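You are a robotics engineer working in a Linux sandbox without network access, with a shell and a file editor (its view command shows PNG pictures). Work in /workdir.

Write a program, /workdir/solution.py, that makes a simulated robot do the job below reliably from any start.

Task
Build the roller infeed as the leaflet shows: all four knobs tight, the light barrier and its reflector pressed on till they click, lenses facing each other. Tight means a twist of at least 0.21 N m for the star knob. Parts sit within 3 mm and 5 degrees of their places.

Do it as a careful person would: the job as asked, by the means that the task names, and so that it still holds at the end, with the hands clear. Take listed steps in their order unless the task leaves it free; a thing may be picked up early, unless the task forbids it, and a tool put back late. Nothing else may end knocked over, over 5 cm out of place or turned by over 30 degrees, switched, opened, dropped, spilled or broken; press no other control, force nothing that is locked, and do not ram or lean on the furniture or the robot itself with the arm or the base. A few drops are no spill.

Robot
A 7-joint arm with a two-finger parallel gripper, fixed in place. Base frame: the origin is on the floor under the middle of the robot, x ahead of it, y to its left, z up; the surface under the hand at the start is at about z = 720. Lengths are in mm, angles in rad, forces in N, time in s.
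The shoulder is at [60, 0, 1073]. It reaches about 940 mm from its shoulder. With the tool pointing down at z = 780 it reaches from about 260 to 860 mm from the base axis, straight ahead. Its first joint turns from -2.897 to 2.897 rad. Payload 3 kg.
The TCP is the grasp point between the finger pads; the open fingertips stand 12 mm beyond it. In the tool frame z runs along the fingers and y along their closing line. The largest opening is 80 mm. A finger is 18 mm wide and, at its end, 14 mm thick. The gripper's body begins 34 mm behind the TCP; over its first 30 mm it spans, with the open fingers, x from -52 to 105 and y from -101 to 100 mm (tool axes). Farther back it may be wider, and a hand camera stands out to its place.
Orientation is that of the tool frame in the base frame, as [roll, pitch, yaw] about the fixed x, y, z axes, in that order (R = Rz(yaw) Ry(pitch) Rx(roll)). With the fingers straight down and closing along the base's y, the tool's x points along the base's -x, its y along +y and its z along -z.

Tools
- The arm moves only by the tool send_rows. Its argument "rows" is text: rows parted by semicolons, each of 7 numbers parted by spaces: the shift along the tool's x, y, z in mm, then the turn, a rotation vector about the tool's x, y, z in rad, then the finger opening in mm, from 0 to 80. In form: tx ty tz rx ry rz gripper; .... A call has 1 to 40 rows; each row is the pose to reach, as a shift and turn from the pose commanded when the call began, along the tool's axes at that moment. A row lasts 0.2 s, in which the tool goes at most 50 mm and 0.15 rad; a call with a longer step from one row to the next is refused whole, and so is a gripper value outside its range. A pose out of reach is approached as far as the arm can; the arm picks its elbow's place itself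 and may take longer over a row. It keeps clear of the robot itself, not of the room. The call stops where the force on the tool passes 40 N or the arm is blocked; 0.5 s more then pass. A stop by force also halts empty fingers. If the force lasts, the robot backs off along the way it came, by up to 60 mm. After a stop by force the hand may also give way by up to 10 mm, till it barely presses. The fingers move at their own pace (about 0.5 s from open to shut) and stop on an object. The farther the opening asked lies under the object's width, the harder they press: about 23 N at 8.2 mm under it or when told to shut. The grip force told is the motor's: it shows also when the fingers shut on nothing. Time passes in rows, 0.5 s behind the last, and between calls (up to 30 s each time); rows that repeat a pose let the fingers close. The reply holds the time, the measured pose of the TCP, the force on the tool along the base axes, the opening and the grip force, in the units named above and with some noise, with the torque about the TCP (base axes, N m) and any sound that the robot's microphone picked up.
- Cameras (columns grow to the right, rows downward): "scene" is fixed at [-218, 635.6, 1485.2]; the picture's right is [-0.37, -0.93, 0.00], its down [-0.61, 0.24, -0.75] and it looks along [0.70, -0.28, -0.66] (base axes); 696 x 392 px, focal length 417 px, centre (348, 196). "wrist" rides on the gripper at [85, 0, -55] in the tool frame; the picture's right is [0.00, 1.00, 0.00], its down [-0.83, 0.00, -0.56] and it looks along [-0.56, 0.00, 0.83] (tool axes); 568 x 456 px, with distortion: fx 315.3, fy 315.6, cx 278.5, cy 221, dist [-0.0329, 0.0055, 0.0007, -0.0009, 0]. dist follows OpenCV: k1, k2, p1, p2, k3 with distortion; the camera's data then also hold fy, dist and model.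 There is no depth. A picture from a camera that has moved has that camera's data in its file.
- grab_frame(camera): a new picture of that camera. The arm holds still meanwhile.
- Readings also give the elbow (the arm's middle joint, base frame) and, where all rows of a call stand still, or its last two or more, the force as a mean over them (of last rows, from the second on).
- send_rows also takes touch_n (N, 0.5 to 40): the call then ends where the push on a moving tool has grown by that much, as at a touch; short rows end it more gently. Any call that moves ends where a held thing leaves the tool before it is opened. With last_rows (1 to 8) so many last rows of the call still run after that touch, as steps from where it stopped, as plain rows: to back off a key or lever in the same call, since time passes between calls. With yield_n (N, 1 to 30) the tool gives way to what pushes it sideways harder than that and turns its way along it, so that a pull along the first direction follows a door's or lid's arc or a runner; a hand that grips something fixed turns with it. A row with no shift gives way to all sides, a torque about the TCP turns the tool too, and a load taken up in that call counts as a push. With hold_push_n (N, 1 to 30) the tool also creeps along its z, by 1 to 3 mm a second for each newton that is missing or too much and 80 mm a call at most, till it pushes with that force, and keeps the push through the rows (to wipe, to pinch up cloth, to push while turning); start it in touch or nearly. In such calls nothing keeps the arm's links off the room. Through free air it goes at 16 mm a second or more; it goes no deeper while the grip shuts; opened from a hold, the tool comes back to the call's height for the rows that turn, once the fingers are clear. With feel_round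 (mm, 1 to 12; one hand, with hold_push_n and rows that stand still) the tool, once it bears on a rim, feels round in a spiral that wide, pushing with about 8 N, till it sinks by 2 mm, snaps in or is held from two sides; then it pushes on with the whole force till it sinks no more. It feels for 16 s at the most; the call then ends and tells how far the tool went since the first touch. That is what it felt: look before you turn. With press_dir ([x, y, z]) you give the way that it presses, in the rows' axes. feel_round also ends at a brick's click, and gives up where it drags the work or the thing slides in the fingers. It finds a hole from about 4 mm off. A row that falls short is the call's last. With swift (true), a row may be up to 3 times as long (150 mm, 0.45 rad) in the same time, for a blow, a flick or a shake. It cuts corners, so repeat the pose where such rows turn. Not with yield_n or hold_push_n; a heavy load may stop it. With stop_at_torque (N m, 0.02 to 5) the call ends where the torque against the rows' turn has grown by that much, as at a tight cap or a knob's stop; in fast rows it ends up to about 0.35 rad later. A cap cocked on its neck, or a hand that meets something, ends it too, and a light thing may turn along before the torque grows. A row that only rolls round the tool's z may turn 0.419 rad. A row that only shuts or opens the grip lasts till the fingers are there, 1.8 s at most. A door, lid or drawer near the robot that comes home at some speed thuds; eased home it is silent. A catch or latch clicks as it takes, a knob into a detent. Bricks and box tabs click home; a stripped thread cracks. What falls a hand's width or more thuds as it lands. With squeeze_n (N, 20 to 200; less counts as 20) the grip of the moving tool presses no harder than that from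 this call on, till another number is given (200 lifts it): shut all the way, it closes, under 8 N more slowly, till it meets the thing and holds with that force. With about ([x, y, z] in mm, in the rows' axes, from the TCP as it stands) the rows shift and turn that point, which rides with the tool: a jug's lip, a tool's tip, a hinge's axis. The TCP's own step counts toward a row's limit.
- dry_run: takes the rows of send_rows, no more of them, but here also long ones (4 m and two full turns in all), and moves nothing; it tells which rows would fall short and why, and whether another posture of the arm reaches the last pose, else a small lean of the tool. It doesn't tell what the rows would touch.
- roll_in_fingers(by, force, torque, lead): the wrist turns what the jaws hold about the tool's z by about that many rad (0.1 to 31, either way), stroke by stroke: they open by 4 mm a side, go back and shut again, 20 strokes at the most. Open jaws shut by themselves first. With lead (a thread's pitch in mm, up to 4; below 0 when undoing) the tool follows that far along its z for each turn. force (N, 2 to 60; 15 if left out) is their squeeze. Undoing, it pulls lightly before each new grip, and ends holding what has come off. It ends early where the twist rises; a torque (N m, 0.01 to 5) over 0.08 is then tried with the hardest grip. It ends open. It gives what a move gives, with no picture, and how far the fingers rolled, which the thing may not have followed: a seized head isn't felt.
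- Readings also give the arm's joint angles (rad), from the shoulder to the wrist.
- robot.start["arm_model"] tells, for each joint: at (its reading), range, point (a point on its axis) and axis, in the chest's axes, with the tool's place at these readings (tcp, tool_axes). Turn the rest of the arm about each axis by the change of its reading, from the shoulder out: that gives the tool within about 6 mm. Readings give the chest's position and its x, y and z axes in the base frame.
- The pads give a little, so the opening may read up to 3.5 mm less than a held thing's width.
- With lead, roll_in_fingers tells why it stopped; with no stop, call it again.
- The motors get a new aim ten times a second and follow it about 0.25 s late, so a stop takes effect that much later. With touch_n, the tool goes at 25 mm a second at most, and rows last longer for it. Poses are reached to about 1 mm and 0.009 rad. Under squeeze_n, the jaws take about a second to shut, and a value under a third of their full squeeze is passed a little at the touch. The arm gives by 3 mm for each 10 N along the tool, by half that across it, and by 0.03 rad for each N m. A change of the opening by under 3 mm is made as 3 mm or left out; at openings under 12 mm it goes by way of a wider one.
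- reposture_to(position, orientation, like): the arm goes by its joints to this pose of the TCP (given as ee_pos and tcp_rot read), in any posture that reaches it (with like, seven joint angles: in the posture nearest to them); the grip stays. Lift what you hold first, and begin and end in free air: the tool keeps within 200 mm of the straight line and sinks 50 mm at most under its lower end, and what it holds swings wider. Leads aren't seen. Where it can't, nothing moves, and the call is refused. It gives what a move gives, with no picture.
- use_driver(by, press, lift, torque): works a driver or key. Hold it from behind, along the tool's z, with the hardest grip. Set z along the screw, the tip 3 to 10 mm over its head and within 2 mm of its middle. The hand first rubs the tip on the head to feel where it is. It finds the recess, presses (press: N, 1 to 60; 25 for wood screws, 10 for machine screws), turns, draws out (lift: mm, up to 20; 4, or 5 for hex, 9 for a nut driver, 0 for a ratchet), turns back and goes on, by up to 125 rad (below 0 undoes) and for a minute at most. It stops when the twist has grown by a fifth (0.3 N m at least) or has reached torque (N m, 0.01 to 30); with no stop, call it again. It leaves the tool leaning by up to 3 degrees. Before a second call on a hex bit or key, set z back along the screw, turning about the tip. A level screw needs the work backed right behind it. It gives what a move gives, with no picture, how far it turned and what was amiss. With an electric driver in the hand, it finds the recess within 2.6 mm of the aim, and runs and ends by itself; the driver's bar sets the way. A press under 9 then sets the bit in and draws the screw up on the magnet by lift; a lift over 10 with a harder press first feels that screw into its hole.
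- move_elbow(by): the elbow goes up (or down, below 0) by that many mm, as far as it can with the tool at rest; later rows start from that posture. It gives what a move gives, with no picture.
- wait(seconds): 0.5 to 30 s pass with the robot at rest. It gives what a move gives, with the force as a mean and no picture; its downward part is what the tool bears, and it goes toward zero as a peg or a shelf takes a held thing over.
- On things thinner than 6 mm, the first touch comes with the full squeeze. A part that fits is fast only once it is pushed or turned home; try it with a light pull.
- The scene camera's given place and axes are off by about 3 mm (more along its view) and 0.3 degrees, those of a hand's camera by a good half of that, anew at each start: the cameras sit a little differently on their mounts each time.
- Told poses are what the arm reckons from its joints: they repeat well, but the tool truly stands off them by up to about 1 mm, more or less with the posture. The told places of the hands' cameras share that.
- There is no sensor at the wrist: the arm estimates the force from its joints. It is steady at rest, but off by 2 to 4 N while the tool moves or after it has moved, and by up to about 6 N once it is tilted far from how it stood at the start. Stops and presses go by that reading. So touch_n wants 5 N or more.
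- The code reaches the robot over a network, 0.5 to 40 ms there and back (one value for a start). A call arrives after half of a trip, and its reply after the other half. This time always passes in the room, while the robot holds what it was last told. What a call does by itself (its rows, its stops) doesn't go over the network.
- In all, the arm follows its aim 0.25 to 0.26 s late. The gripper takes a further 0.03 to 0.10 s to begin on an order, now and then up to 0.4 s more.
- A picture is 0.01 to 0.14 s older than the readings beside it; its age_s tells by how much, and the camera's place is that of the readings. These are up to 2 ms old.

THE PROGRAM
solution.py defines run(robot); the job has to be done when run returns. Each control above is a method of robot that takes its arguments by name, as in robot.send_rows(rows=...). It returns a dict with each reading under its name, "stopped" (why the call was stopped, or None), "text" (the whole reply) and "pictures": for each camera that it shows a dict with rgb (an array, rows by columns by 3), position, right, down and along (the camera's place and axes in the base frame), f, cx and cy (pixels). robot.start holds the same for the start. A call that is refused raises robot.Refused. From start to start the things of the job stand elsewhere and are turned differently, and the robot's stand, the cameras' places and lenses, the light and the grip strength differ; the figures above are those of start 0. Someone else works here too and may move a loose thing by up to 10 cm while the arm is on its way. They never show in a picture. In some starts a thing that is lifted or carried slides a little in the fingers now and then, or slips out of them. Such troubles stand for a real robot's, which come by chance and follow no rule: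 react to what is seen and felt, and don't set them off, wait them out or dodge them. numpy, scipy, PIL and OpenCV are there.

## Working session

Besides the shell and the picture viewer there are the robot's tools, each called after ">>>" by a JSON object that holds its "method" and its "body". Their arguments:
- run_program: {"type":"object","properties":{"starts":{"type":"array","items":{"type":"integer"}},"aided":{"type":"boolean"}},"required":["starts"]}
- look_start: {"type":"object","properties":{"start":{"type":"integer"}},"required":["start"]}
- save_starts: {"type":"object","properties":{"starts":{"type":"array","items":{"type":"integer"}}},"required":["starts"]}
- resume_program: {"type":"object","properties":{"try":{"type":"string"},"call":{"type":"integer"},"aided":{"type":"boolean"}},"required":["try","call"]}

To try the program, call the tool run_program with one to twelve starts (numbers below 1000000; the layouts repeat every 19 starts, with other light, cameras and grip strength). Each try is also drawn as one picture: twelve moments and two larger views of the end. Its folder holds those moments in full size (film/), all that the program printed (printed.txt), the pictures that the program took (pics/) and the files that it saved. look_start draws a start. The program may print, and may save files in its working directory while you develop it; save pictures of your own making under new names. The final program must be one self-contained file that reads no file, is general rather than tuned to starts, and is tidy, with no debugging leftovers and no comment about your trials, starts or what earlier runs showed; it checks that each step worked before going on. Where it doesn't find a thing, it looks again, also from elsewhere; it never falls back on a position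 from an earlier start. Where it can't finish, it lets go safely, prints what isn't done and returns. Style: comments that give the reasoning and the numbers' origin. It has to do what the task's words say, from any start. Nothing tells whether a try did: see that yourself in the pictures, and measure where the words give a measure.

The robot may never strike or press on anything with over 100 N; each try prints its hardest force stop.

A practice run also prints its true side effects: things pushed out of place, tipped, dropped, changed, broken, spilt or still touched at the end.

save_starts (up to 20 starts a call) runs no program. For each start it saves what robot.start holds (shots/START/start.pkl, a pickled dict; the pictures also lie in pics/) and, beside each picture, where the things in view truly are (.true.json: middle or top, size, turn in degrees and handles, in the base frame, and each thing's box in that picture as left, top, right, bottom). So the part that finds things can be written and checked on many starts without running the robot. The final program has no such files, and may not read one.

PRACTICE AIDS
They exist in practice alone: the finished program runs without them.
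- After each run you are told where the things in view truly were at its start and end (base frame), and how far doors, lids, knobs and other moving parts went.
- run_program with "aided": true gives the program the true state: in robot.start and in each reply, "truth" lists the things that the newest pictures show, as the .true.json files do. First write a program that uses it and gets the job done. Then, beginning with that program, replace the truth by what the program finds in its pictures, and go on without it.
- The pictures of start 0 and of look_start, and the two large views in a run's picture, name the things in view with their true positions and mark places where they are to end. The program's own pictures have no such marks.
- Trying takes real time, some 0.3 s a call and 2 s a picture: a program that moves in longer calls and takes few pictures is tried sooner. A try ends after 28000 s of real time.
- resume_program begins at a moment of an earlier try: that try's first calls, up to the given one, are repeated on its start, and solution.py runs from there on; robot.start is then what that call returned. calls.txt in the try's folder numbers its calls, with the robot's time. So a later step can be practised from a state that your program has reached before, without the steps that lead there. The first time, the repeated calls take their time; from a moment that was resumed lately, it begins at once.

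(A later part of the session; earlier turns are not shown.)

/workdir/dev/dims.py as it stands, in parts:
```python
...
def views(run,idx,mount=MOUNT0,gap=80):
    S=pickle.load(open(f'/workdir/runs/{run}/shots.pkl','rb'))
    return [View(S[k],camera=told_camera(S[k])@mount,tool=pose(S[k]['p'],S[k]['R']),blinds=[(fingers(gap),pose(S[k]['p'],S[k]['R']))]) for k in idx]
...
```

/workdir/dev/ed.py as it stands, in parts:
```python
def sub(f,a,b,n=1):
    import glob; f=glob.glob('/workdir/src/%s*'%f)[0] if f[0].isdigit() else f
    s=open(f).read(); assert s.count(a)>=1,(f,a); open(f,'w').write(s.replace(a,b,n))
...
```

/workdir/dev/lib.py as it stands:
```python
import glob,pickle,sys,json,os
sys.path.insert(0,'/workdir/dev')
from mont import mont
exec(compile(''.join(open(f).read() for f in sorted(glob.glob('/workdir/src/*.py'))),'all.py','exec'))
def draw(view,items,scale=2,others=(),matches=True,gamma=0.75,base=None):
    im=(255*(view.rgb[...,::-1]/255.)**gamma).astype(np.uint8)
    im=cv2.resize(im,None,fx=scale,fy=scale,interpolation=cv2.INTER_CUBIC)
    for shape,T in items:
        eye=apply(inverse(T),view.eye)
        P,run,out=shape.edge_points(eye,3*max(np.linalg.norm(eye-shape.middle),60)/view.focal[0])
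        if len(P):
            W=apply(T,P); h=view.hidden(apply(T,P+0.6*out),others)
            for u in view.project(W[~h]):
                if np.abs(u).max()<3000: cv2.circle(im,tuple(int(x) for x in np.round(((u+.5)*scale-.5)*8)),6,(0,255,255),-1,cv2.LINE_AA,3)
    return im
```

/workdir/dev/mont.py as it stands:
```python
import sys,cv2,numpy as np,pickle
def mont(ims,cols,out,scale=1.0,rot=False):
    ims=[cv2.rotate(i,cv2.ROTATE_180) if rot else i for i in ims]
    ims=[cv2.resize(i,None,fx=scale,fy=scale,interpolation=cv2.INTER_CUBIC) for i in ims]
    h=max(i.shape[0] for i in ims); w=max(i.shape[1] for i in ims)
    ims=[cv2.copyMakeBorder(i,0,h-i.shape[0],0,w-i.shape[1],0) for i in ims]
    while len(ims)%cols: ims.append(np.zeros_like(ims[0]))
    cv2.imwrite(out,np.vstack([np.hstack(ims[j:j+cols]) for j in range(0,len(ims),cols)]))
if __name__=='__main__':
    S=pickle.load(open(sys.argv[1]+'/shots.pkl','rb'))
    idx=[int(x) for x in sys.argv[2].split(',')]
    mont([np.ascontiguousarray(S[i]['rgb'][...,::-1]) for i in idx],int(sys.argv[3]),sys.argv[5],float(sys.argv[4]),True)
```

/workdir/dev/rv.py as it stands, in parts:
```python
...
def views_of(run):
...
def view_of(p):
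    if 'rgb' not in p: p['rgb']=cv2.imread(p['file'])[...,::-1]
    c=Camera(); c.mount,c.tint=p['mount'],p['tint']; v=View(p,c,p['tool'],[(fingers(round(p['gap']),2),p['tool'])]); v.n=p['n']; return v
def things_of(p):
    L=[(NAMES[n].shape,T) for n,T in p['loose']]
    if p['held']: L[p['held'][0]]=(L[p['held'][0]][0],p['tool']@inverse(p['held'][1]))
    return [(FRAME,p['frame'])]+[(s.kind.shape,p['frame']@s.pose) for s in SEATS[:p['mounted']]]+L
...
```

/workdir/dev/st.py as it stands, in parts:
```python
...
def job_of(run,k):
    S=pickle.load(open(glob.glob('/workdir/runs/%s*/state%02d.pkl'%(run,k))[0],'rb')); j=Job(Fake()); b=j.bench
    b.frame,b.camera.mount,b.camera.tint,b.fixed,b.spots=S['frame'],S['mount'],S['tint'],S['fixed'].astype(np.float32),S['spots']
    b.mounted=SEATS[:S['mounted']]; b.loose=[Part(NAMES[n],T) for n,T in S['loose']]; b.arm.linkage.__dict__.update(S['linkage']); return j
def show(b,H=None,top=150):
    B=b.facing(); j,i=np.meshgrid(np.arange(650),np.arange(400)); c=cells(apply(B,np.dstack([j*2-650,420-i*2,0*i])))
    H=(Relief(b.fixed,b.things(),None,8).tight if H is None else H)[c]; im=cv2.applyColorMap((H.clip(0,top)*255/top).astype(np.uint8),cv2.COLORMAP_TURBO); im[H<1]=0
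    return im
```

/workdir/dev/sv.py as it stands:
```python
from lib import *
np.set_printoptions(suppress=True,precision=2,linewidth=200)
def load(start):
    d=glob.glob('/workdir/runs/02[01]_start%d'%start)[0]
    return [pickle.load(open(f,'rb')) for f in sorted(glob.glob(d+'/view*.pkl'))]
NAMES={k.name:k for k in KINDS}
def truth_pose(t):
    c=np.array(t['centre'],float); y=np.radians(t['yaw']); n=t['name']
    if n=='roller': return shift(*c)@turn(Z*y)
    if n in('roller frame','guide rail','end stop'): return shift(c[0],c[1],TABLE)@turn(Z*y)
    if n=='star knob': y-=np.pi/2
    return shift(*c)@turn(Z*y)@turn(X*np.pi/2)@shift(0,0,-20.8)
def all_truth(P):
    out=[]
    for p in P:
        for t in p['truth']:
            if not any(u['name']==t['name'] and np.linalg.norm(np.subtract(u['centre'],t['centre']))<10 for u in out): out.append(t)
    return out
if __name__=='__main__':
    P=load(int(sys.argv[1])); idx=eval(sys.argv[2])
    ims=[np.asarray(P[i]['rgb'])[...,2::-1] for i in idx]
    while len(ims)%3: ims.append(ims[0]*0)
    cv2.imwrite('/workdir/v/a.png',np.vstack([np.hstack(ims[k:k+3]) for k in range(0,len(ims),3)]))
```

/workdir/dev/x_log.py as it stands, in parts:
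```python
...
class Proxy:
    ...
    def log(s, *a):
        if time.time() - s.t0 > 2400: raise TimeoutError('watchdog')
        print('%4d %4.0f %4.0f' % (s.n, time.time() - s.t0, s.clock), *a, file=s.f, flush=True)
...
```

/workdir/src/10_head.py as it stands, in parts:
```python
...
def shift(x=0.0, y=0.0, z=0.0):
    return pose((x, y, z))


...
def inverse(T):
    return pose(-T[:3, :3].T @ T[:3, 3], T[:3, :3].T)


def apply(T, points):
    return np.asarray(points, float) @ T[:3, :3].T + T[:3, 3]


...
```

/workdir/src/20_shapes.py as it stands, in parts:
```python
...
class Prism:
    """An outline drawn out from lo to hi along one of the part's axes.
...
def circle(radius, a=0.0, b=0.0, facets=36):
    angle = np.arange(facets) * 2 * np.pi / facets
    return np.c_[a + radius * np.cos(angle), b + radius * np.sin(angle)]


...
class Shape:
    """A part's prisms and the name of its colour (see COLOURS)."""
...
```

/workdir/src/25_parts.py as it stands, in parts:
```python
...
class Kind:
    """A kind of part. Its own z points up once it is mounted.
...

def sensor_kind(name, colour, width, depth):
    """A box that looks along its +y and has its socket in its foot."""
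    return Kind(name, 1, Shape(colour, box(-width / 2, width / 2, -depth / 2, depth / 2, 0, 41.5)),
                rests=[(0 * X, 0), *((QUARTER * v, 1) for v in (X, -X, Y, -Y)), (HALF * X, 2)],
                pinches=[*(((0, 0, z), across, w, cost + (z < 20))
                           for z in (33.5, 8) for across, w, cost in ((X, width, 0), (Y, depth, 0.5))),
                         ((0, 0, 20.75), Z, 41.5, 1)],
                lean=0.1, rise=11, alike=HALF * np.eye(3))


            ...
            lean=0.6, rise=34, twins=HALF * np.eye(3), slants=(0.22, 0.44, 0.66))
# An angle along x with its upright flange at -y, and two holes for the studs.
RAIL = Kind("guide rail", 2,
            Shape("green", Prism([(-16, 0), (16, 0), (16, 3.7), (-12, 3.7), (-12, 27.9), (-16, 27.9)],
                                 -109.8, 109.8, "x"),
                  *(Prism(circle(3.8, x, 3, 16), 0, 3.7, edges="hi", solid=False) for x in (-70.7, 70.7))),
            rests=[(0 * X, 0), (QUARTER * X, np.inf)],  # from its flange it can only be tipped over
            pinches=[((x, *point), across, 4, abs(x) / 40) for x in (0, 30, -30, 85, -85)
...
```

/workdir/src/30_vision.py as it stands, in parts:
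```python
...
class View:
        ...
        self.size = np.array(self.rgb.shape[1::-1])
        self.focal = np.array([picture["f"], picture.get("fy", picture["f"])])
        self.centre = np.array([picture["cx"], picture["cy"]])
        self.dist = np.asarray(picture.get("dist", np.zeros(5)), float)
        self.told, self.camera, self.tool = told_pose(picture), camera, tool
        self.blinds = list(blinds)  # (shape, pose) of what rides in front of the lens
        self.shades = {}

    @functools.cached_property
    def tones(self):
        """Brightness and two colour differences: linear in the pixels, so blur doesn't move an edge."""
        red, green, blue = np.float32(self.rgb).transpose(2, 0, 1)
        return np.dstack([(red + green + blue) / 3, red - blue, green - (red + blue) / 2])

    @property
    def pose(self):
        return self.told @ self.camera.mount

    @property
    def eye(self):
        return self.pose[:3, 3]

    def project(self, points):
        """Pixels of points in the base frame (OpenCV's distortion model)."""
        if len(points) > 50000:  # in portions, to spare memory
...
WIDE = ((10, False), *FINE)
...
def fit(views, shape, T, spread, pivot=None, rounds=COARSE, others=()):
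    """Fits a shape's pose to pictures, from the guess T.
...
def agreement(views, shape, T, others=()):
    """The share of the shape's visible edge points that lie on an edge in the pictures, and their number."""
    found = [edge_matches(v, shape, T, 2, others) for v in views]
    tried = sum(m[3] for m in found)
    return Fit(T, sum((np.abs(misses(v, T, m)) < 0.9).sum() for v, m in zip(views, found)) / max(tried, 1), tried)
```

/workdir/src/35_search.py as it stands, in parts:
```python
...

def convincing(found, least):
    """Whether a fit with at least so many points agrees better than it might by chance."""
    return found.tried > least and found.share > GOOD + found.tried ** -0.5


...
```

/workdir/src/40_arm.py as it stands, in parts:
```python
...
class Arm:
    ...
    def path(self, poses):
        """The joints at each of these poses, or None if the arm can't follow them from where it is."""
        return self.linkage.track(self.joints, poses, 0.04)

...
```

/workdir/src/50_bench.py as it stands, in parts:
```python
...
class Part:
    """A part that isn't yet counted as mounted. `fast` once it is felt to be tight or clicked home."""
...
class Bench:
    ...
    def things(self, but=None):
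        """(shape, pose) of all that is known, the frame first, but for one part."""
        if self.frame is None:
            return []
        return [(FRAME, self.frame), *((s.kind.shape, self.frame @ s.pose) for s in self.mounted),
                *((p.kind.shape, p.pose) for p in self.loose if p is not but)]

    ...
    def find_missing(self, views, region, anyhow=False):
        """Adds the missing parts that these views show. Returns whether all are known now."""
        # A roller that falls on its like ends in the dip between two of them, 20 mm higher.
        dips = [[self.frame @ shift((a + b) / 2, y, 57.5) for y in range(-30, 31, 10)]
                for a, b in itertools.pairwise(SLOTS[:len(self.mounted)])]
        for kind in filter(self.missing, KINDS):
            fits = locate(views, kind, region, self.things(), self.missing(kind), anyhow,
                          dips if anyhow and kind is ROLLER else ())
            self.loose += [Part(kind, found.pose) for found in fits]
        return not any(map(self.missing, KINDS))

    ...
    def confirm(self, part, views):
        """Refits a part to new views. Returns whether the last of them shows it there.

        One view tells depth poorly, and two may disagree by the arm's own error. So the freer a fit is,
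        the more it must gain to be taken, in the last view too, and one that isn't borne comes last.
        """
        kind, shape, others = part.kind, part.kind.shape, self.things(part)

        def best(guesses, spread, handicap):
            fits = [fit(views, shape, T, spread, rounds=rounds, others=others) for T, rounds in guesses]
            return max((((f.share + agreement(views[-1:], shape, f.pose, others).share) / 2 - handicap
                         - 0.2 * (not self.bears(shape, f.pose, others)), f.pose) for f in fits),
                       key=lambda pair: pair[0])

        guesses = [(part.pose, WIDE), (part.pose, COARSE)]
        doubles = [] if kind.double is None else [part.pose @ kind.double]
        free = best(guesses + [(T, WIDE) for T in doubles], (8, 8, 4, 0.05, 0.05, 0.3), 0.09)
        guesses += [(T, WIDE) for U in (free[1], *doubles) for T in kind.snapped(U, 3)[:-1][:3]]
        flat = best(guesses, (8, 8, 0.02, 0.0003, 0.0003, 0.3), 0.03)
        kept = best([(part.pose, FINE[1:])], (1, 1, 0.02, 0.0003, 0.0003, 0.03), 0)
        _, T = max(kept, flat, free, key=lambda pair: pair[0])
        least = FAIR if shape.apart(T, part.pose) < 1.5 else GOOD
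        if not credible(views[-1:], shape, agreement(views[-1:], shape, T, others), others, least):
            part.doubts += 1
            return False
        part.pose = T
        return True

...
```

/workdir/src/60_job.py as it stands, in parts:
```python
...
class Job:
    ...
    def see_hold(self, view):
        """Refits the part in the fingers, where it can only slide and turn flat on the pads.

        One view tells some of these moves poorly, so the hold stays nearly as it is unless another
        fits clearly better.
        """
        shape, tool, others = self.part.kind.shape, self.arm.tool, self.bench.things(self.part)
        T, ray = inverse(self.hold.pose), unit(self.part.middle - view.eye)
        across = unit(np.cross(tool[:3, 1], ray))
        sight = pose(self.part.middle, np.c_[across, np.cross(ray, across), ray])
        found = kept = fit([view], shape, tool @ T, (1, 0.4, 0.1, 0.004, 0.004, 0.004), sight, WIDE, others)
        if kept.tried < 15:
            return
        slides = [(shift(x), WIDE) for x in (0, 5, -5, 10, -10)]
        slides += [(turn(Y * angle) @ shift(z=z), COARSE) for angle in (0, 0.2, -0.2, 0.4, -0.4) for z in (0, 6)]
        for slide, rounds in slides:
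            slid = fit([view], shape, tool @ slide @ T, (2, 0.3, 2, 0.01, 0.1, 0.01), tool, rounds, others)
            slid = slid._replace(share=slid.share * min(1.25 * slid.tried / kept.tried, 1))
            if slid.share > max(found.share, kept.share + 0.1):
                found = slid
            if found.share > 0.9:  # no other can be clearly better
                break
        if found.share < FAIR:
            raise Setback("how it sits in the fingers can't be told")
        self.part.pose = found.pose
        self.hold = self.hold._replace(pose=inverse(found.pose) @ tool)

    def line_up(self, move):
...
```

```bash
cd /workdir/dev; cat rv.py st.py; python rv.py 049_start140 "[173,175,180,242]" 1; grep -n "find_missing" ../runs/049_start140/log.txt | cut -c1-250
```

```text
from sv import *
import time
def views_of(run):
    d=glob.glob('/workdir/runs/%s*'%run)[0]; out={}
    with open(d+'/views.pkl','rb') as f:
        while True:
            try: p=pickle.load(f)
            except EOFError: break
            p['dir']=d; out[p['n']]=p
    for p,f in zip(list(out.values())[::-1],sorted(glob.glob(d+'/pics/*_wrist.png'),key=lambda f:-int(os.path.basename(f).split('_')[0]))): p['file']=f
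    return out
def view_of(p):
    if 'rgb' not in p: p['rgb']=cv2.imread(p['file'])[...,::-1]
    c=Camera(); c.mount,c.tint=p['mount'],p['tint']; v=View(p,c,p['tool'],[(fingers(round(p['gap']),2),p['tool'])]); v.n=p['n']; return v
def things_of(p):
    L=[(NAMES[n].shape,T) for n,T in p['loose']]
    if p['held']: L[p['held'][0]]=(L[p['held'][0]][0],p['tool']@inverse(p['held'][1]))
    return [(FRAME,p['frame'])]+[(s.kind.shape,p['frame']@s.pose) for s in SEATS[:p['mounted']]]+L
if __name__=='__main__':
    A=views_of(sys.argv[1]); ims=[]; sc=float(sys.argv[3]) if len(sys.argv)>3 else 1.5
    for n in eval(sys.argv[2]):
        n=min(k for k in A if k>=n); v=view_of(A[n]); th=things_of(A[n]); im=draw(v,th if len(sys.argv)<5 else [],sc,th); cv2.putText(im,str(n),(5,20),0,0.7,(0,0,255),2); ims.append(im)
    mont(ims,min(len(ims),int(2000/(568*sc))),'/workdir/v/a.png')
from rv import *
START=pickle.load(open('/workdir/shots/0/start.pkl','rb'))
class Fake: start=START
def job_of(run,k):
    S=pickle.load(open(glob.glob('/workdir/runs/%s*/state%02d.pkl'%(run,k))[0],'rb')); j=Job(Fake()); b=j.bench
    b.frame,b.camera.mount,b.camera.tint,b.fixed,b.spots=S['frame'],S['mount'],S['tint'],S['fixed'].astype(np.float32),S['spots']
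    b.mounted=SEATS[:S['mounted']]; b.loose=[Part(NAMES[n],T) for n,T in S['loose']]; b.arm.linkage.__dict__.update(S['linkage']); return j
def show(b,H=None,top=150):
    B=b.facing(); j,i=np.meshgrid(np.arange(650),np.arange(400)); c=cells(apply(B,np.dstack([j*2-650,420-i*2,0*i])))
    H=(Relief(b.fixed,b.things(),None,8).tight if H is None else H)[c]; im=cv2.applyColorMap((H.clip(0,top)*255/top).astype(np.uint8),cv2.COLORMAP_TURBO); im[H<1]=0
    return im
42:  52  626   64 find_missing [[v3 v7 v11 v15] [[590.92 345.68 720.     0.     0.    -0.86] [1150 720 72]]] -> True [Fit(0.79/263) Fit(0.55/180)]x70 missing []; last [('light barrier@[770.4 243.2 729.8]', array([ 0.,  1., -0.]), 'truth off [ 0.4 -0.
```

View /workdir/v/a.png

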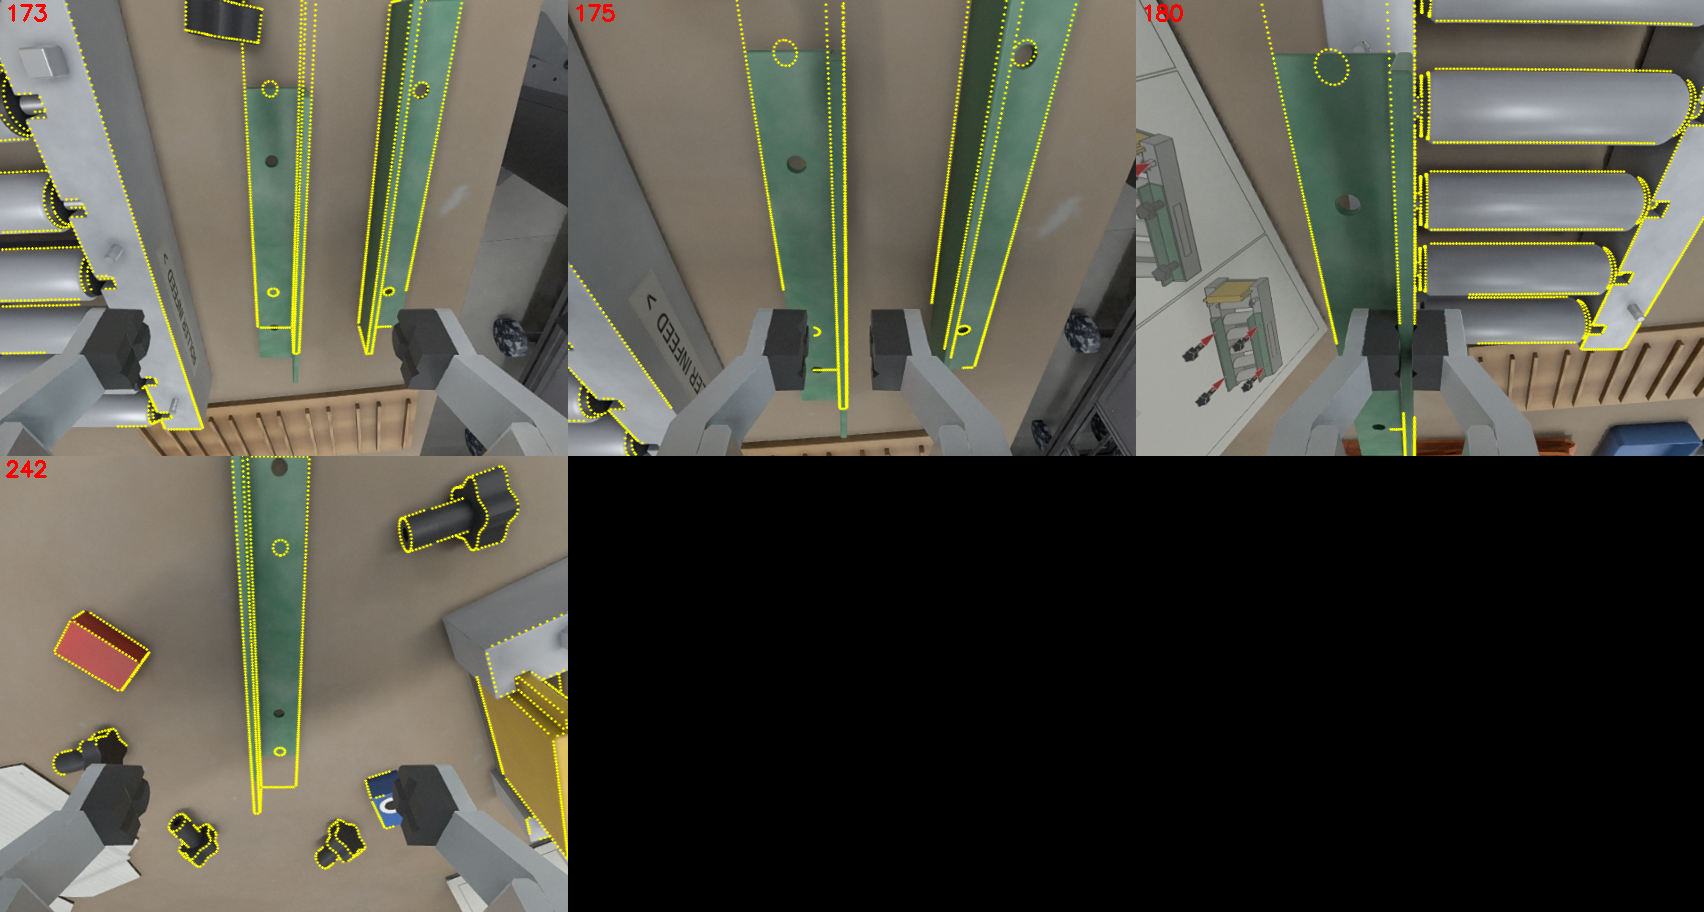

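```bash
cd /workdir/dev; cat sv.py | head -40; cat > t76.py <<'EOF'
from st import *
A=views_of('049_start140'); 
for n in sorted(A):
    if n>175: break
    p=A[n]; ts=[t for t in p['truth'] or [] if t['name']=='guide rail']
    if n<53 or n>168: print(n,[(t['centre'],t['yaw']) for t in ts],[apply(T,RAIL.shape.middle).round(1) for k,T in p['loose'] if k=='guide rail'])
EOF
python t76.py
```

```text
from lib import *
np.set_printoptions(suppress=True,precision=2,linewidth=200)
def load(start):
    d=glob.glob('/workdir/runs/02[01]_start%d'%start)[0]
    return [pickle.load(open(f,'rb')) for f in sorted(glob.glob(d+'/view*.pkl'))]
NAMES={k.name:k for k in KINDS}
def truth_pose(t):
    c=np.array(t['centre'],float); y=np.radians(t['yaw']); n=t['name']
    if n=='roller': return shift(*c)@turn(Z*y)
    if n in('roller frame','guide rail','end stop'): return shift(c[0],c[1],TABLE)@turn(Z*y)
    if n=='star knob': y-=np.pi/2
    return shift(*c)@turn(Z*y)@turn(X*np.pi/2)@shift(0,0,-20.8)
def all_truth(P):
    out=[]
    for p in P:
        for t in p['truth']:
            if not any(u['name']==t['name'] and np.linalg.norm(np.subtract(u['centre'],t['centre']))<10 for u in out): out.append(t)
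    return out
if __name__=='__main__':
    P=load(int(sys.argv[1])); idx=eval(sys.argv[2])
    ims=[np.asarray(P[i]['rgb'])[...,2::-1] for i in idx]
    while len(ims)%3: ims.append(ims[0]*0)
    cv2.imwrite('/workdir/v/a.png',np.vstack([np.hstack(ims[k:k+3]) for k in range(0,len(ims),3)]))
3 [([461.0, 302.0, 734.0], -51.0), ([425.0, 225.0, 734.0], 132.0)] []
5 [([461.0, 302.0, 734.0], -51.0), ([425.0, 225.0, 734.0], 132.0)] []
7 [([461.0, 302.0, 734.0], -51.0), ([425.0, 225.0, 734.0], 132.0)] []
9 [([461.0, 302.0, 734.0], -51.0), ([425.0, 225.0, 734.0], 132.0)] []
11 [([461.0, 302.0, 734.0], -51.0), ([425.0, 225.0, 734.0], 132.0)] []
13 [([461.0, 302.0, 734.0], -51.0), ([425.0, 225.0, 734.0], 132.0)] []
15 [([461.0, 302.0, 734.0], -51.0), ([425.0, 225.0, 734.0], 132.0)] []
17 [([461.0, 302.0, 734.0], -51.0), ([425.0, 225.0, 734.0], 132.0)] []
19 [([461.0, 302.0, 734.0], -51.0), ([425.0, 225.0, 734.0], 132.0)] []
21 [([461.0, 302.0, 734.0], -51.0), ([425.0, 225.0, 734.0], 132.0)] []
23 [([461.0, 302.0, 734.0], -51.0), ([425.0, 225.0, 734.0], 132.0)] []
25 [([461.0, 302.0, 734.0], -51.0), ([425.0, 225.0, 734.0], 132.0)] []
27 [([461.0, 302.0, 734.0], -51.0), ([425.0, 225.0, 734.0], 132.0)] []
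29 [([461.0, 302.0, 734.0], -51.0), ([425.0, 225.0, 734.0], 132.0)] []
31 [([461.0, 302.0, 734.0], -51.0), ([425.0, 225.0, 734.0], 132.0)] []
33 [([461.0, 302.0, 734.0], -51.0), ([425.0, 225.0, 734.0], 132.0)] []
35 [([461.0, 302.0, 734.0], -51.0), ([425.0, 225.0, 734.0], 132.0)] []
37 [([461.0, 302.0, 734.0], -51.0), ([425.0, 225.0, 734.0], 132.0)] []
40 [([461.0, 302.0, 734.0], -51.0), ([425.0, 225.0, 734.0], 132.0)] []
42 [([461.0, 302.0, 734.0], -51.0), ([425.0, 225.0, 734.0], 132.0)] []
45 [([461.0, 302.0, 734.0], -51.0), ([425.0, 225.0, 734.0], 132.0)] []
47 [([461.0, 302.0, 734.0], -51.0), ([425.0, 225.0, 734.0], 132.0)] []
50 [([461.0, 302.0, 734.0], -51.0), ([425.0, 225.0, 734.0], 132.0)] []
52 [([461.0, 302.0, 734.0], -51.0), ([425.0, 225.0, 734.0], 132.0)] []
170 [([461.0, 302.0, 734.0], -51.0), ([425.0, 225.0, 734.0], 132.0)] [array([425.6, 224.9, 734. ]), array([485.2, 272.2, 734. ])]
173 [([461.0, 302.0, 734.0], -51.0), ([425.0, 225.0, 734.0], 132.0)] [array([425.6, 224.9, 734. ]), array([485.2, 272.2, 734. ])]
175 [([461.0, 302.0, 734.0], -51.0), ([425.0, 225.0, 734.0], 132.0)] [array([425.6, 224.9, 734. ]), array([484.8, 272.5, 733.9])]
```

```bash
cd /workdir/dev; cat ed.py lib.py | head -50; cat > t77.py <<'EOF'
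from st import *
import time
def slid(views, shape, T, others, step=1.5):
    return max((agreement(views, shape, T @ shift(x), others) for x in np.arange(-60, 61, step)), key=lambda f: f.share)
rng=np.random.default_rng(0)
for run in sys.argv[1:]:
    A=views_of(run); log=open(glob.glob('/workdir/runs/%s*'%run)[0]+'/log.txt').read().splitlines()
    ns=[int(l.split()[0]) for l in log if (' confirm [guide rail' in l or ' see_hold' in l)]
    out=[]
    for n in ns:
        if n not in A: continue
        p=A[n]; th=things_of(p); k0=1+p['mounted']
        rails=[k for k in range(k0,len(th)) if th[k][0] is RAIL.shape]
        if not rails or (p['held'] and p['held'][0]+k0 not in rails): continue
        v=view_of(p)
        k=p['held'][0]+k0 if p['held'] else min(rails,key=lambda k: np.linalg.norm(apply(th[k][1],RAIL.shape.middle)-p['tool'][:3,3]))
        T=th[k][1]; others=th[:k]+th[k+1:]
        T=fit([v],RAIL.shape,T,(2,2,1,.01,.01,.05),rounds=WIDE,others=others).pose
        ts=[t for t in p['truth'] if t['name']=='guide rail']
        if not ts: continue
        t=min(ts,key=lambda t: np.linalg.norm(t['centre']-apply(T,RAIL.shape.middle)))
        err=lambda U: (apply(U,RAIL.shape.middle)-t['centre'])@U[:3,0]
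        U=T@shift(-err(T))
        P=U@shift(rng.uniform(-40,40)); f0=agreement([v],RAIL.shape,P,others); t0=time.time(); f=slid([v],RAIL.shape,P,others); dt=time.time()-t0
        g=agreement([v],RAIL.shape,T,others)
        out.append('%d%s cur %.1f/%.2f pert %.0f/%.2f -> %.1f/%.2f%s'%(n,'h' if p['held'] else '',err(T),g.share,err(P),f0.share,err(f.pose),f.share,' !!!' if abs(err(f.pose))>2.5 else ''))
    print(run,'%.2fs'%dt); print('\n'.join('   '+' | '.join(out[i:i+3]) for i in range(0,len(out),3)))
EOF
python t77.py 049_start140 046_start125 049_start139 049_start141
```

```text
def sub(f,a,b,n=1):
    import glob; f=glob.glob('/workdir/src/%s*'%f)[0] if f[0].isdigit() else f
    s=open(f).read(); assert s.count(a)>=1,(f,a); open(f,'w').write(s.replace(a,b,n))
def cut(f,a,b,new):
    import glob; f=glob.glob('/workdir/src/%s*'%f)[0] if f[0].isdigit() else f
    s=open(f).read(); i=s.index(a); j=s.index(b,i+1) if b else len(s); open(f,'w').write(s[:i]+new+s[j:])
import glob,pickle,sys,json,os
sys.path.insert(0,'/workdir/dev')
from mont import mont
exec(compile(''.join(open(f).read() for f in sorted(glob.glob('/workdir/src/*.py'))),'all.py','exec'))
def draw(view,items,scale=2,others=(),matches=True,gamma=0.75,base=None):
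    im=(255*(view.rgb[...,::-1]/255.)**gamma).astype(np.uint8)
    im=cv2.resize(im,None,fx=scale,fy=scale,interpolation=cv2.INTER_CUBIC)
    for shape,T in items:
        eye=apply(inverse(T),view.eye)
        P,run,out=shape.edge_points(eye,3*max(np.linalg.norm(eye-shape.middle),60)/view.focal[0])
        if len(P):
            W=apply(T,P); h=view.hidden(apply(T,P+0.6*out),others)
            for u in view.project(W[~h]):
                if np.abs(u).max()<3000: cv2.circle(im,tuple(int(x) for x in np.round(((u+.5)*scale-.5)*8)),6,(0,255,255),-1,cv2.LINE_AA,3)
    return im
049_start140 0.74s
   173 cur 36.5/0.73 pert 11/0.74 -> -1.0/0.92 | 175 cur 35.2/0.66 pert -18/0.62 -> -0.4/0.80 | 180h cur 35.9/0.81 pert -37/0.69 -> -89.2/0.85 !!!
   182h cur 35.8/0.79 pert -39/0.74 -> -98.7/0.86 !!! | 190h cur 35.9/0.74 pert 25/0.74 -> 73.1/0.80 !!! | 192h cur 35.4/0.85 pert 33/0.83 -> 55.5/0.90 !!!
   204h cur 35.4/0.86 pert 9/0.75 -> -0.5/0.93 | 206h cur 35.8/0.84 pert 18/0.83 -> 67.9/0.90 !!! | 214h cur 35.2/0.79 pert 3/0.66 -> 51.5/0.84 !!!
   216h cur 34.8/0.80 pert 35/0.79 -> 91.8/0.86 !!! | 221 cur 35.3/0.81 pert 25/0.79 -> -0.2/0.90 | 224 cur 1.0/0.92 pert -40/0.80 -> 0.7/0.91
   226 cur 0.7/0.86 pert 29/0.70 -> 0.1/0.85 | 231h cur 1.4/0.95 pert -37/0.95 -> -55.3/0.96 !!! | 233h cur 1.1/0.91 pert 18/0.88 -> -31.1/0.92 !!!
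   239 cur 1.5/0.97 pert -26/0.95 -> 1.1/0.97 | 242 cur 41.1/0.69 pert 29/0.76 -> 0.6/0.96 | 244 cur 36.1/0.80 pert 3/0.94 -> 1.8/0.95
   249h cur 6.9/0.79 pert -16/0.81 -> -41.5/0.83 !!! | 251h cur 7.1/0.77 pert -6/0.77 -> -42.2/0.81 !!! | 259h cur 7.0/0.77 pert -38/0.80 -> -48.2/0.81 !!!
   261h cur 8.6/0.76 pert -30/0.80 -> -28.6/0.81 !!! | 273h cur 7.3/0.74 pert 14/0.77 -> -46.4/0.80 !!! | 275h cur 7.7/0.76 pert 12/0.80 -> -36.2/0.83 !!!
   283h cur 7.5/0.93 pert 9/0.94 -> -47.8/1.00 !!! | 285h cur 7.1/0.88 pert -9/0.93 -> -31.8/0.97 !!! | 290 cur 4.7/0.85 pert 40/0.68 -> 0.8/0.85
   293 cur 0.6/0.90 pert 38/0.62 -> 1.0/0.89 | 295 cur 0.8/0.96 pert 15/0.88 -> -36.2/0.95 !!! | 300h cur 0.9/0.81 pert 12/0.76 -> -40.5/0.81 !!!
   302h cur 0.9/0.81 pert 15/0.78 -> -32.9/0.81 !!! | 307 cur 0.8/0.78 pert -9/0.73 -> 0.1/0.78
046_start125 0.64s
   178 cur 0.1/0.95 pert -29/0.71 -> 0.8/0.94 | 180 cur 0.3/0.96 pert 18/0.90 -> -0.3/0.94 | 185h cur 0.1/0.96 pert 2/0.89 -> 57.5/0.99 !!!
   187h cur 0.1/0.96 pert -15/0.91 -> 44.8/0.99 !!! | 192 cur 0.0/0.97 pert -1/0.93 -> 0.4/0.96 | 195 cur 0.5/0.93 pert 31/0.68 -> -0.3/0.89
   197 cur -0.1/0.91 pert 35/0.65 -> 0.2/0.90 | 202h cur -7.8/0.79 pert -11/0.77 -> -0.9/0.85 | 204h cur -7.9/0.84 pert 6/0.83 -> -43.8/0.92 !!!
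   211h cur -4.1/0.86 pert -14/0.82 -> -42.8/0.92 !!! | 213h cur -7.2/0.85 pert 8/0.83 -> -48.0/0.94 !!! | 224h cur -1.0/0.82 pert -13/0.79 -> -59.5/0.88 !!!
   226h cur -2.0/0.88 pert -9/0.85 -> -41.7/0.94 !!! | 228h cur -6.1/0.85 pert 31/0.65 -> -28.8/0.93 !!! | 235h cur -5.9/0.91 pert -22/0.96 -> -36.8/0.99 !!!
   237h cur -5.5/0.90 pert 10/0.89 -> -47.1/0.98 !!! | 242 cur -1.9/0.90 pert -33/0.90 -> -1.8/0.90 | 246 cur 0.8/0.90 pert 27/0.66 -> 1.1/0.89
   248 cur 0.8/0.88 pert 23/0.79 -> 0.5/0.89 | 253h cur 0.3/0.94 pert -21/0.92 -> -47.9/0.95 !!! | 255h cur 0.8/0.91 pert 30/0.66 -> -22.4/0.92 !!!
   257h cur 0.8/0.90 pert -35/0.92 -> -33.8/0.93 !!! | 262 cur 0.4/0.85 pert -13/0.79 -> 0.4/0.85
049_start139 0.63s
   175 cur -0.9/0.94 pert -28/0.72 -> -1.0/0.94 | 177 cur -0.2/0.92 pert -4/0.83 -> 0.5/0.89 | 182h cur -0.3/0.97 pert 24/0.98 -> 43.2/0.99 !!!
   184h cur -0.5/0.96 pert -22/0.85 -> 35.5/0.97 !!! | 189 cur -0.8/0.98 pert -36/0.73 -> -1.3/0.97 | 192 cur 1.2/0.94 pert -8/0.86 -> 1.4/0.94
   194 cur 0.9/0.89 pert -24/0.85 -> -55.6/0.89 !!! | 199h cur 0.6/0.88 pert -33/0.84 -> -65.7/0.94 !!! | 201h cur 0.2/0.86 pert 6/0.68 -> -50.6/0.91 !!!
   206 cur 0.4/0.88 pert -16/0.79 -> 0.4/0.88
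049_start141 0.67s
   176 cur -1.2/0.94 pert 14/0.84 -> -1.2/0.94 | 178 cur -1.0/0.94 pert -24/0.77 -> -1.5/0.90 | 183h cur -1.0/0.95 pert 35/0.98 -> 65.4/0.98 !!!
   185h cur -0.7/0.95 pert -11/0.90 -> 32.7/0.97 !!! | 190 cur -1.4/0.93 pert -32/0.69 -> -1.6/0.93 | 194 cur -1.0/0.89 pert 10/0.78 -> -1.7/0.85
   196 cur -1.3/0.79 pert 34/0.78 -> 73.2/0.80 !!! | 202h cur 0.7/0.95 pert -5/0.90 -> 43.2/0.97 !!! | 204h cur 0.0/0.91 pert 36/0.94 -> 61.9/0.94 !!!
   211 cur 0.4/0.91 pert -0/0.92 -> -0.0/0.92
```

```bash
cd /workdir/dev; python - <<'EOF'
s=open('t77.py').read()
a=s.index('def slid'); b=s.index('rng=')
s=s[:a]+'''ENDS=Shape("green", Prism([(-16, 0), (16, 0), (16, 3.7), (-12, 3.7), (-12, 27.9), (-16, 27.9)], -109.8, 109.8, "x", "lo hi"),
                  *(Prism(circle(3.8, x, 3, 16), 0, 3.7, edges="hi", solid=False) for x in (-70.7, 70.7)))
def slid(views, shape, T, others, step=1.0):
    global L
    xs=np.arange(-60, 61, step)
    F=[agreement(views, ENDS, T @ shift(x), others) for x in xs]
    c=np.array([f.share*f.tried for f in F]); k=c.argmax(); L='(%d of %d, next %d)'%(c[k],F[k].tried,c[np.abs(xs-xs[k])>4].max())
    return F[k]
'''+s[b:]
s=s.replace("-> %.1f/%.2f%s'","-> %.1f %s%s'").replace("err(f.pose),f.share,","err(f.pose),L,").replace("cur %.1f/%.2f pert %.0f/%.2f","cur %.1f").replace("err(T),g.share,err(P),f0.share,","err(T),").replace("out[i:i+3]) for i in range(0,len(out),3)","out[i:i+4]) for i in range(0,len(out),4)")
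open('t77.py','w').write(s)
EOF
python t77.py 049_start140 046_start125 049_start139 049_start141
```

```text
049_start140 0.36s
   173 cur 36.5 -> -1.0 (71 of 78, next 17) | 175 cur 35.2 -> -0.4 (68 of 87, next 23) | 180h cur 35.9 -> 0.3 (51 of 80, next 15) | 182h cur 35.8 -> 0.3 (56 of 80, next 20)
   190h cur 35.9 -> 0.1 (51 of 79, next 18) | 192h cur 35.4 -> 0.0 (38 of 79, next 19) | 204h cur 35.4 -> -0.5 (60 of 79, next 19) | 206h cur 35.8 -> 0.4 (36 of 80, next 19)
   214h cur 35.2 -> -1.5 (45 of 80, next 19) | 216h cur 34.8 -> -0.2 (45 of 79, next 20) | 221 cur 35.3 -> 0.3 (63 of 88, next 25) | 224 cur 1.0 -> 1.2 (41 of 41, next 13)
   226 cur 0.7 -> 0.6 (40 of 42, next 23) | 231h cur 1.4 -> 1.7 (16 of 26, next 13) | 233h cur 1.1 -> 1.4 (20 of 26, next 17) | 239 cur 1.5 -> 1.1 (29 of 35, next 21)
   242 cur 41.1 -> 0.1 (37 of 41, next 10) | 244 cur 36.1 -> 1.3 (27 of 28, next 20) | 249h cur 6.9 -> 36.0 (18 of 83, next 18) !!! | 251h cur 7.1 -> 0.8 (22 of 29, next 22)
   259h cur 7.0 -> 0.3 (24 of 30, next 16) | 261h cur 8.6 -> -53.1 (15 of 16, next 15) !!! | 273h cur 7.3 -> 0.6 (24 of 29, next 20) | 275h cur 7.7 -> 41.8 (18 of 83, next 16) !!!
   283h cur 7.5 -> 36.2 (17 of 83, next 15) !!! | 285h cur 7.1 -> 0.7 (22 of 27, next 17) | 290 cur 4.7 -> 0.8 (27 of 40, next 23) | 293 cur 0.6 -> 0.5 (42 of 42, next 12)
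   295 cur 0.8 -> 0.8 (38 of 39, next 19) | 300h cur 0.9 -> 1.0 (25 of 30, next 19) | 302h cur 0.9 -> 1.1 (22 of 28, next 19) | 307 cur 0.8 -> 1.1 (35 of 39, next 23)
046_start125 0.31s
   178 cur 0.1 -> -0.2 (42 of 52, next 13) | 180 cur 0.3 -> 0.7 (28 of 33, next 17) | 185h cur 0.1 -> 0.0 (23 of 29, next 12) | 187h cur 0.1 -> -0.2 (22 of 29, next 15)
   192 cur 0.0 -> -0.1 (26 of 32, next 21) | 195 cur 0.5 -> 0.2 (40 of 41, next 16) | 197 cur -0.1 -> -0.3 (23 of 25, next 18) | 202h cur -7.8 -> -0.4 (19 of 27, next 13)
   204h cur -7.9 -> -0.3 (19 of 25, next 10) | 211h cur -4.1 -> -0.3 (11 of 26, next 11) | 213h cur -7.2 -> 0.5 (17 of 25, next 10) | 224h cur -1.0 -> 0.0 (17 of 26, next 14)
   226h cur -2.0 -> -0.7 (20 of 26, next 10) | 228h cur -6.1 -> 0.2 (15 of 25, next 9) | 235h cur -5.9 -> 1.2 (14 of 23, next 12) | 237h cur -5.5 -> 0.9 (15 of 24, next 8)
   242 cur -1.9 -> -2.3 (12 of 26, next 11) | 246 cur 0.8 -> 0.6 (40 of 40, next 12) | 248 cur 0.8 -> 1.0 (24 of 27, next 16) | 253h cur 0.3 -> 0.1 (20 of 26, next 11)
   255h cur 0.8 -> 0.1 (19 of 27, next 9) | 257h cur 0.8 -> 0.7 (19 of 26, next 6) | 262 cur 0.4 -> -0.1 (20 of 27, next 16)
049_start139 0.35s
   175 cur -0.9 -> -1.0 (40 of 41, next 13) | 177 cur -0.2 -> 0.0 (30 of 31, next 16) | 182h cur -0.3 -> -0.3 (18 of 25, next 12) | 184h cur -0.5 -> -0.5 (21 of 25, next 13)
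   189 cur -0.8 -> -78.8 (23 of 65, next 22) !!! | 192 cur 1.2 -> 1.4 (40 of 40, next 15) | 194 cur 0.9 -> 0.9 (57 of 92, next 14) | 199h cur 0.6 -> 1.3 (27 of 86, next 11)
   201h cur 0.2 -> 0.4 (45 of 85, next 11) | 206 cur 0.4 -> 0.9 (55 of 84, next 21)
049_start141 0.37s
   176 cur -1.2 -> -1.2 (61 of 61, next 15) | 178 cur -1.0 -> -1.0 (33 of 37, next 22) | 183h cur -1.0 -> -0.6 (18 of 27, next 4) | 185h cur -0.7 -> -0.8 (22 of 27, next 15)
   190 cur -1.4 -> -1.6 (23 of 31, next 19) | 194 cur -1.0 -> -1.7 (62 of 89, next 19) | 196 cur -1.3 -> -0.8 (30 of 39, next 18) | 202h cur 0.7 -> 1.2 (15 of 25, next 12)
   204h cur 0.0 -> 0.4 (18 of 26, next 3) | 211 cur 0.4 -> 1.0 (26 of 30, next 23)
```

```bash
cd /workdir; cp -r src src_bak_049; cd dev; cat > /tmp/e.py <<'EOF'
from ed import *
sub('25','''RAIL = Kind("guide rail", 2,
            Shape("green", Prism([(-16, 0), (16, 0), (16, 3.7), (-12, 3.7), (-12, 27.9), (-16, 27.9)],
                                 -109.8, 109.8, "x"),
                  *(Prism(circle(3.8, x, 3, 16), 0, 3.7, edges="hi", solid=False) for x in (-70.7, 70.7))),
''','''RAIL = Kind("guide rail", 2, rail_shape("lo hi side"),
''')
sub('25','''def sensor_kind(''','''@functools.cache
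def rail_shape(edges):
    """An angle along x with its upright flange at -y, and two holes for the studs."""
    angle = [(-16, 0), (16, 0), (16, 3.7), (-12, 3.7), (-12, 27.9), (-16, 27.9)]
    holes = [Prism(circle(3.8, x, 3, 16), 0, 3.7, edges="hi", solid=False) for x in (-70.7, 70.7)]
    return Shape("green", Prism(angle, -109.8, 109.8, "x", edges), *holes)


def sensor_kind(''')
sub('25','''# An angle along x with its upright flange at -y, and two holes for the studs.
RAIL''','RAIL')
sub('35','''def convincing(''','''def slid_along(views, kind, T, others, most=60):
    """A rail's long edges fit anywhere along it, so it is slid by up to so far to where its ends and holes show."""
    if kind is not RAIL:
        return T
    slides = np.arange(-most, most + 1)
    fits = [agreement(views, rail_shape("lo hi"), T @ shift(x), others) for x in slides]
    scores = np.array([f.share ** 2 * f.tried for f in fits])  # what is out of sight bears nothing out
    return fits[scores.argmax()].pose if scores.max() > 1.5 * scores[np.abs(slides) < 2].max() + 2 else T


def convincing(''')
sub('50','''            self.loose += [Part(kind, found.pose) for found in fits]''','''            self.loose += [Part(kind, slid_along(views, kind, found.pose, self.things())) for found in fits]''')
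sub('50','''        _, T = max(kept, flat, free, key=lambda pair: pair[0])
''','''        T = slid_along(views[-1:], kind, max(kept, flat, free, key=lambda pair: pair[0])[1], others)
''')
sub('60','''        self.part.pose = found.pose
        self.hold = self.hold._replace(pose=inverse(found.pose) @ tool)
''','''        self.part.pose = slid_along([view], self.part.kind, found.pose, others, 20)
        self.hold = self.hold._replace(pose=inverse(self.part.pose) @ tool)
''')
EOF
PYTHONPATH=.:$PYTHONPATH python /tmp/e.py; cat > t78.py <<'EOF'
from st import *
import time
rng=np.random.default_rng(0); R=[]
for d in sorted(glob.glob('/workdir/runs/04[5679]*')):
    run=os.path.basename(d)
    if not os.path.exists(d+'/views.pkl') or not glob.glob(d+'/pics/*'): continue
    A=views_of(run); log=open(d+'/log.txt').read().splitlines()
    ns=[int(l.split()[0]) for l in log if (' confirm [guide rail' in l or ' see_hold' in l)]
    for n in ns:
        if n not in A: continue
        p=A[n]; th=things_of(p); k0=1+p['mounted']
        rails=[k for k in range(k0,len(th)) if th[k][0] is RAIL.shape]
        if not rails or (p['held'] and p['held'][0]+k0 not in rails): continue
        v=view_of(p); h=bool(p['held'])
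        k=p['held'][0]+k0 if h else min(rails,key=lambda k: np.linalg.norm(apply(th[k][1],RAIL.shape.middle)-p['tool'][:3,3]))
        T=th[k][1]; others=th[:k]+th[k+1:]
        f=fit([v],RAIL.shape,T,(2,2,1,.01,.01,.05),rounds=WIDE,others=others); T=f.pose
        ts=[t for t in p['truth'] or [] if t['name']=='guide rail']
        if not ts or f.share<0.55: continue
        t=min(ts,key=lambda t: np.linalg.norm(t['centre']-apply(T,RAIL.shape.middle)))
        err=lambda U: (apply(U,RAIL.shape.middle)-t['centre'])@U[:3,0]
        m=20 if h else 60
        P=T@shift(-err(T))@shift(rng.choice([-1,1])*rng.uniform(4,m*0.7))
        a,b=slid_along([v],RAIL,T,others,m),slid_along([v],RAIL,P,others,m)
        R.append((h,err(T),err(a),err(P),err(b)))
        if abs(err(a))>2.5 or abs(err(T))>2.5: print(run,n,'h'*h,'cur %.1f -> %.1f'%(err(T),err(a)))
        del p['rgb']
R=np.array(R)
for h in (0,1):
    r=np.abs(R[R[:,0]==h]); print(h,len(r),'cur bad',(r[:,1]>2.5).sum(),'after',(r[:,2]>2.5).sum(),'worse',(r[:,2]>r[:,1]+1.5).sum(),'| pert fixed',(r[:,4]<2.5).sum(),'unchanged',(np.abs(r[:,4]-r[:,3])<.1).sum())
EOF
python t78.py
```

```text
045_start116 241  cur -2.6 -> -2.6
045_start121 207  cur 2.9 -> 2.9
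046_start125 202 h cur -7.8 -> -0.8
046_start125 204 h cur -7.9 -> 0.1
046_start125 211 h cur -4.1 -> -4.1
046_start125 213 h cur -7.2 -> 0.8
046_start125 228 h cur -6.1 -> 0.9
046_start125 235 h cur -5.9 -> 1.1
046_start125 237 h cur -5.5 -> 0.5
046_start128 240  cur 2.7 -> 2.7
049_start140 173  cur 36.5 -> -1.5
049_start140 175  cur 35.2 -> -0.8
049_start140 180 h cur 35.9 -> 52.9
049_start140 182 h cur 35.8 -> 55.8
049_start140 190 h cur 35.9 -> 53.9
049_start140 192 h cur 35.4 -> 54.4
049_start140 204 h cur 35.4 -> 54.4
049_start140 206 h cur 35.8 -> 54.8
049_start140 214 h cur 35.2 -> 52.2
049_start140 216 h cur 34.8 -> 53.8
049_start140 221  cur 35.3 -> -0.7
049_start140 242  cur 41.1 -> 0.1
049_start140 244  cur 36.1 -> 1.1
049_start140 249 h cur 6.9 -> 6.9
049_start140 251 h cur 7.1 -> 1.1
049_start140 259 h cur 7.0 -> 0.0
049_start140 261 h cur 8.6 -> 1.6
049_start140 273 h cur 7.3 -> 0.3
049_start140 275 h cur 7.7 -> 1.7
049_start140 283 h cur 7.5 -> 0.5
049_start140 285 h cur 7.1 -> 1.1
049_start140 290  cur 4.7 -> 4.7
0 211 cur bad 9 after 4 worse 0 | pert fixed 204 unchanged 1
1 144 cur bad 23 after 10 worse 8 | pert fixed 133 unchanged 6
```

```bash
cd /workdir/dev; sed -i 's/m=20 if h else 60/m=40 if h else 60/; s/if abs(err(a))>2.5 or abs(err(T))>2.5/if abs(err(a))>2.5/' t78.py; python t78.py; cat > t79.py <<'EOF'
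from st import *
import time
for run in sys.argv[1:]:
    A=views_of(run); ns=sorted(A)[:24]; j=job_of(run,0); b=j.bench
    V=[view_of(A[n]) for n in ns[0:20:2]]
    for v in V: v.camera=b.camera
    out=[]
    for p in b.loose:
        if p.kind is RAIL:
            t=min([t for t in A[ns[0]]['truth'] if t['name']=='guide rail'],key=lambda t: np.linalg.norm(t['centre']-p.middle))
            err=lambda U: (apply(U,RAIL.shape.middle)-t['centre'])@U[:3,0]
            t0=time.time(); out.append('%.1f -> %.1f, pert 25 -> %.1f (%.1fs)'%(err(p.pose),err(slid_along(V,RAIL,p.pose,b.things(p))),err(slid_along(V,RAIL,p.pose@shift(25-err(p.pose)),b.things(p))),(time.time()-t0)/2))
    print(run,out)
EOF
python t79.py 049_start140 049_start139 049_start141 049_start143 047_start131 047_start132 047_start133 046_start125
```

```text
045_start116 241  cur -2.6 -> -2.6
045_start121 207  cur 2.9 -> 2.9
046_start125 211 h cur -4.1 -> -4.1
046_start128 240  cur 2.7 -> 2.7
049_start140 180 h cur 35.9 -> 56.9
049_start140 249 h cur 6.9 -> -31.1
049_start140 251 h cur 7.1 -> -32.9
049_start140 259 h cur 7.0 -> -33.0
049_start140 275 h cur 7.7 -> -32.3
049_start140 290  cur 4.7 -> 4.7
0 211 cur bad 9 after 4 worse 0 | pert fixed 204 unchanged 1
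1 144 cur bad 23 after 6 worse 5 | pert fixed 124 unchanged 13
049_start140 ['-0.5 -> -0.5, pert 25 -> -1.0 (1.3s)', '38.4 -> 0.4, pert 25 -> -0.0 (2.0s)']
049_start139 ['-0.2 -> -0.2, pert 25 -> -0.0 (2.0s)', '0.4 -> 0.4, pert 25 -> 0.0 (1.4s)']
049_start141 ['-0.8 -> -0.8, pert 25 -> -1.0 (1.3s)', '-0.9 -> -0.9, pert 25 -> -1.0 (1.9s)']
049_start143 ['-0.9 -> -0.9, pert 25 -> -1.0 (1.2s)', '1.1 -> 1.1, pert 25 -> 1.0 (1.8s)']
047_start131 ['-1.0 -> -1.0, pert 25 -> -1.0 (1.6s)', '0.9 -> 0.9, pert 25 -> 1.0 (1.4s)']
047_start132 ['-1.0 -> -1.0, pert 25 -> -1.0 (1.8s)', '0.6 -> 0.6, pert 25 -> 1.0 (1.2s)']
047_start133 ['0.1 -> 0.1, pert 25 -> 0.0 (1.9s)', '0.0 -> 0.0, pert 25 -> 0.0 (1.4s)']
046_start125 ['1.1 -> 1.1, pert 25 -> 1.0 (1.8s)', '-0.7 -> -0.7, pert 25 -> -1.0 (1.3s)']
```

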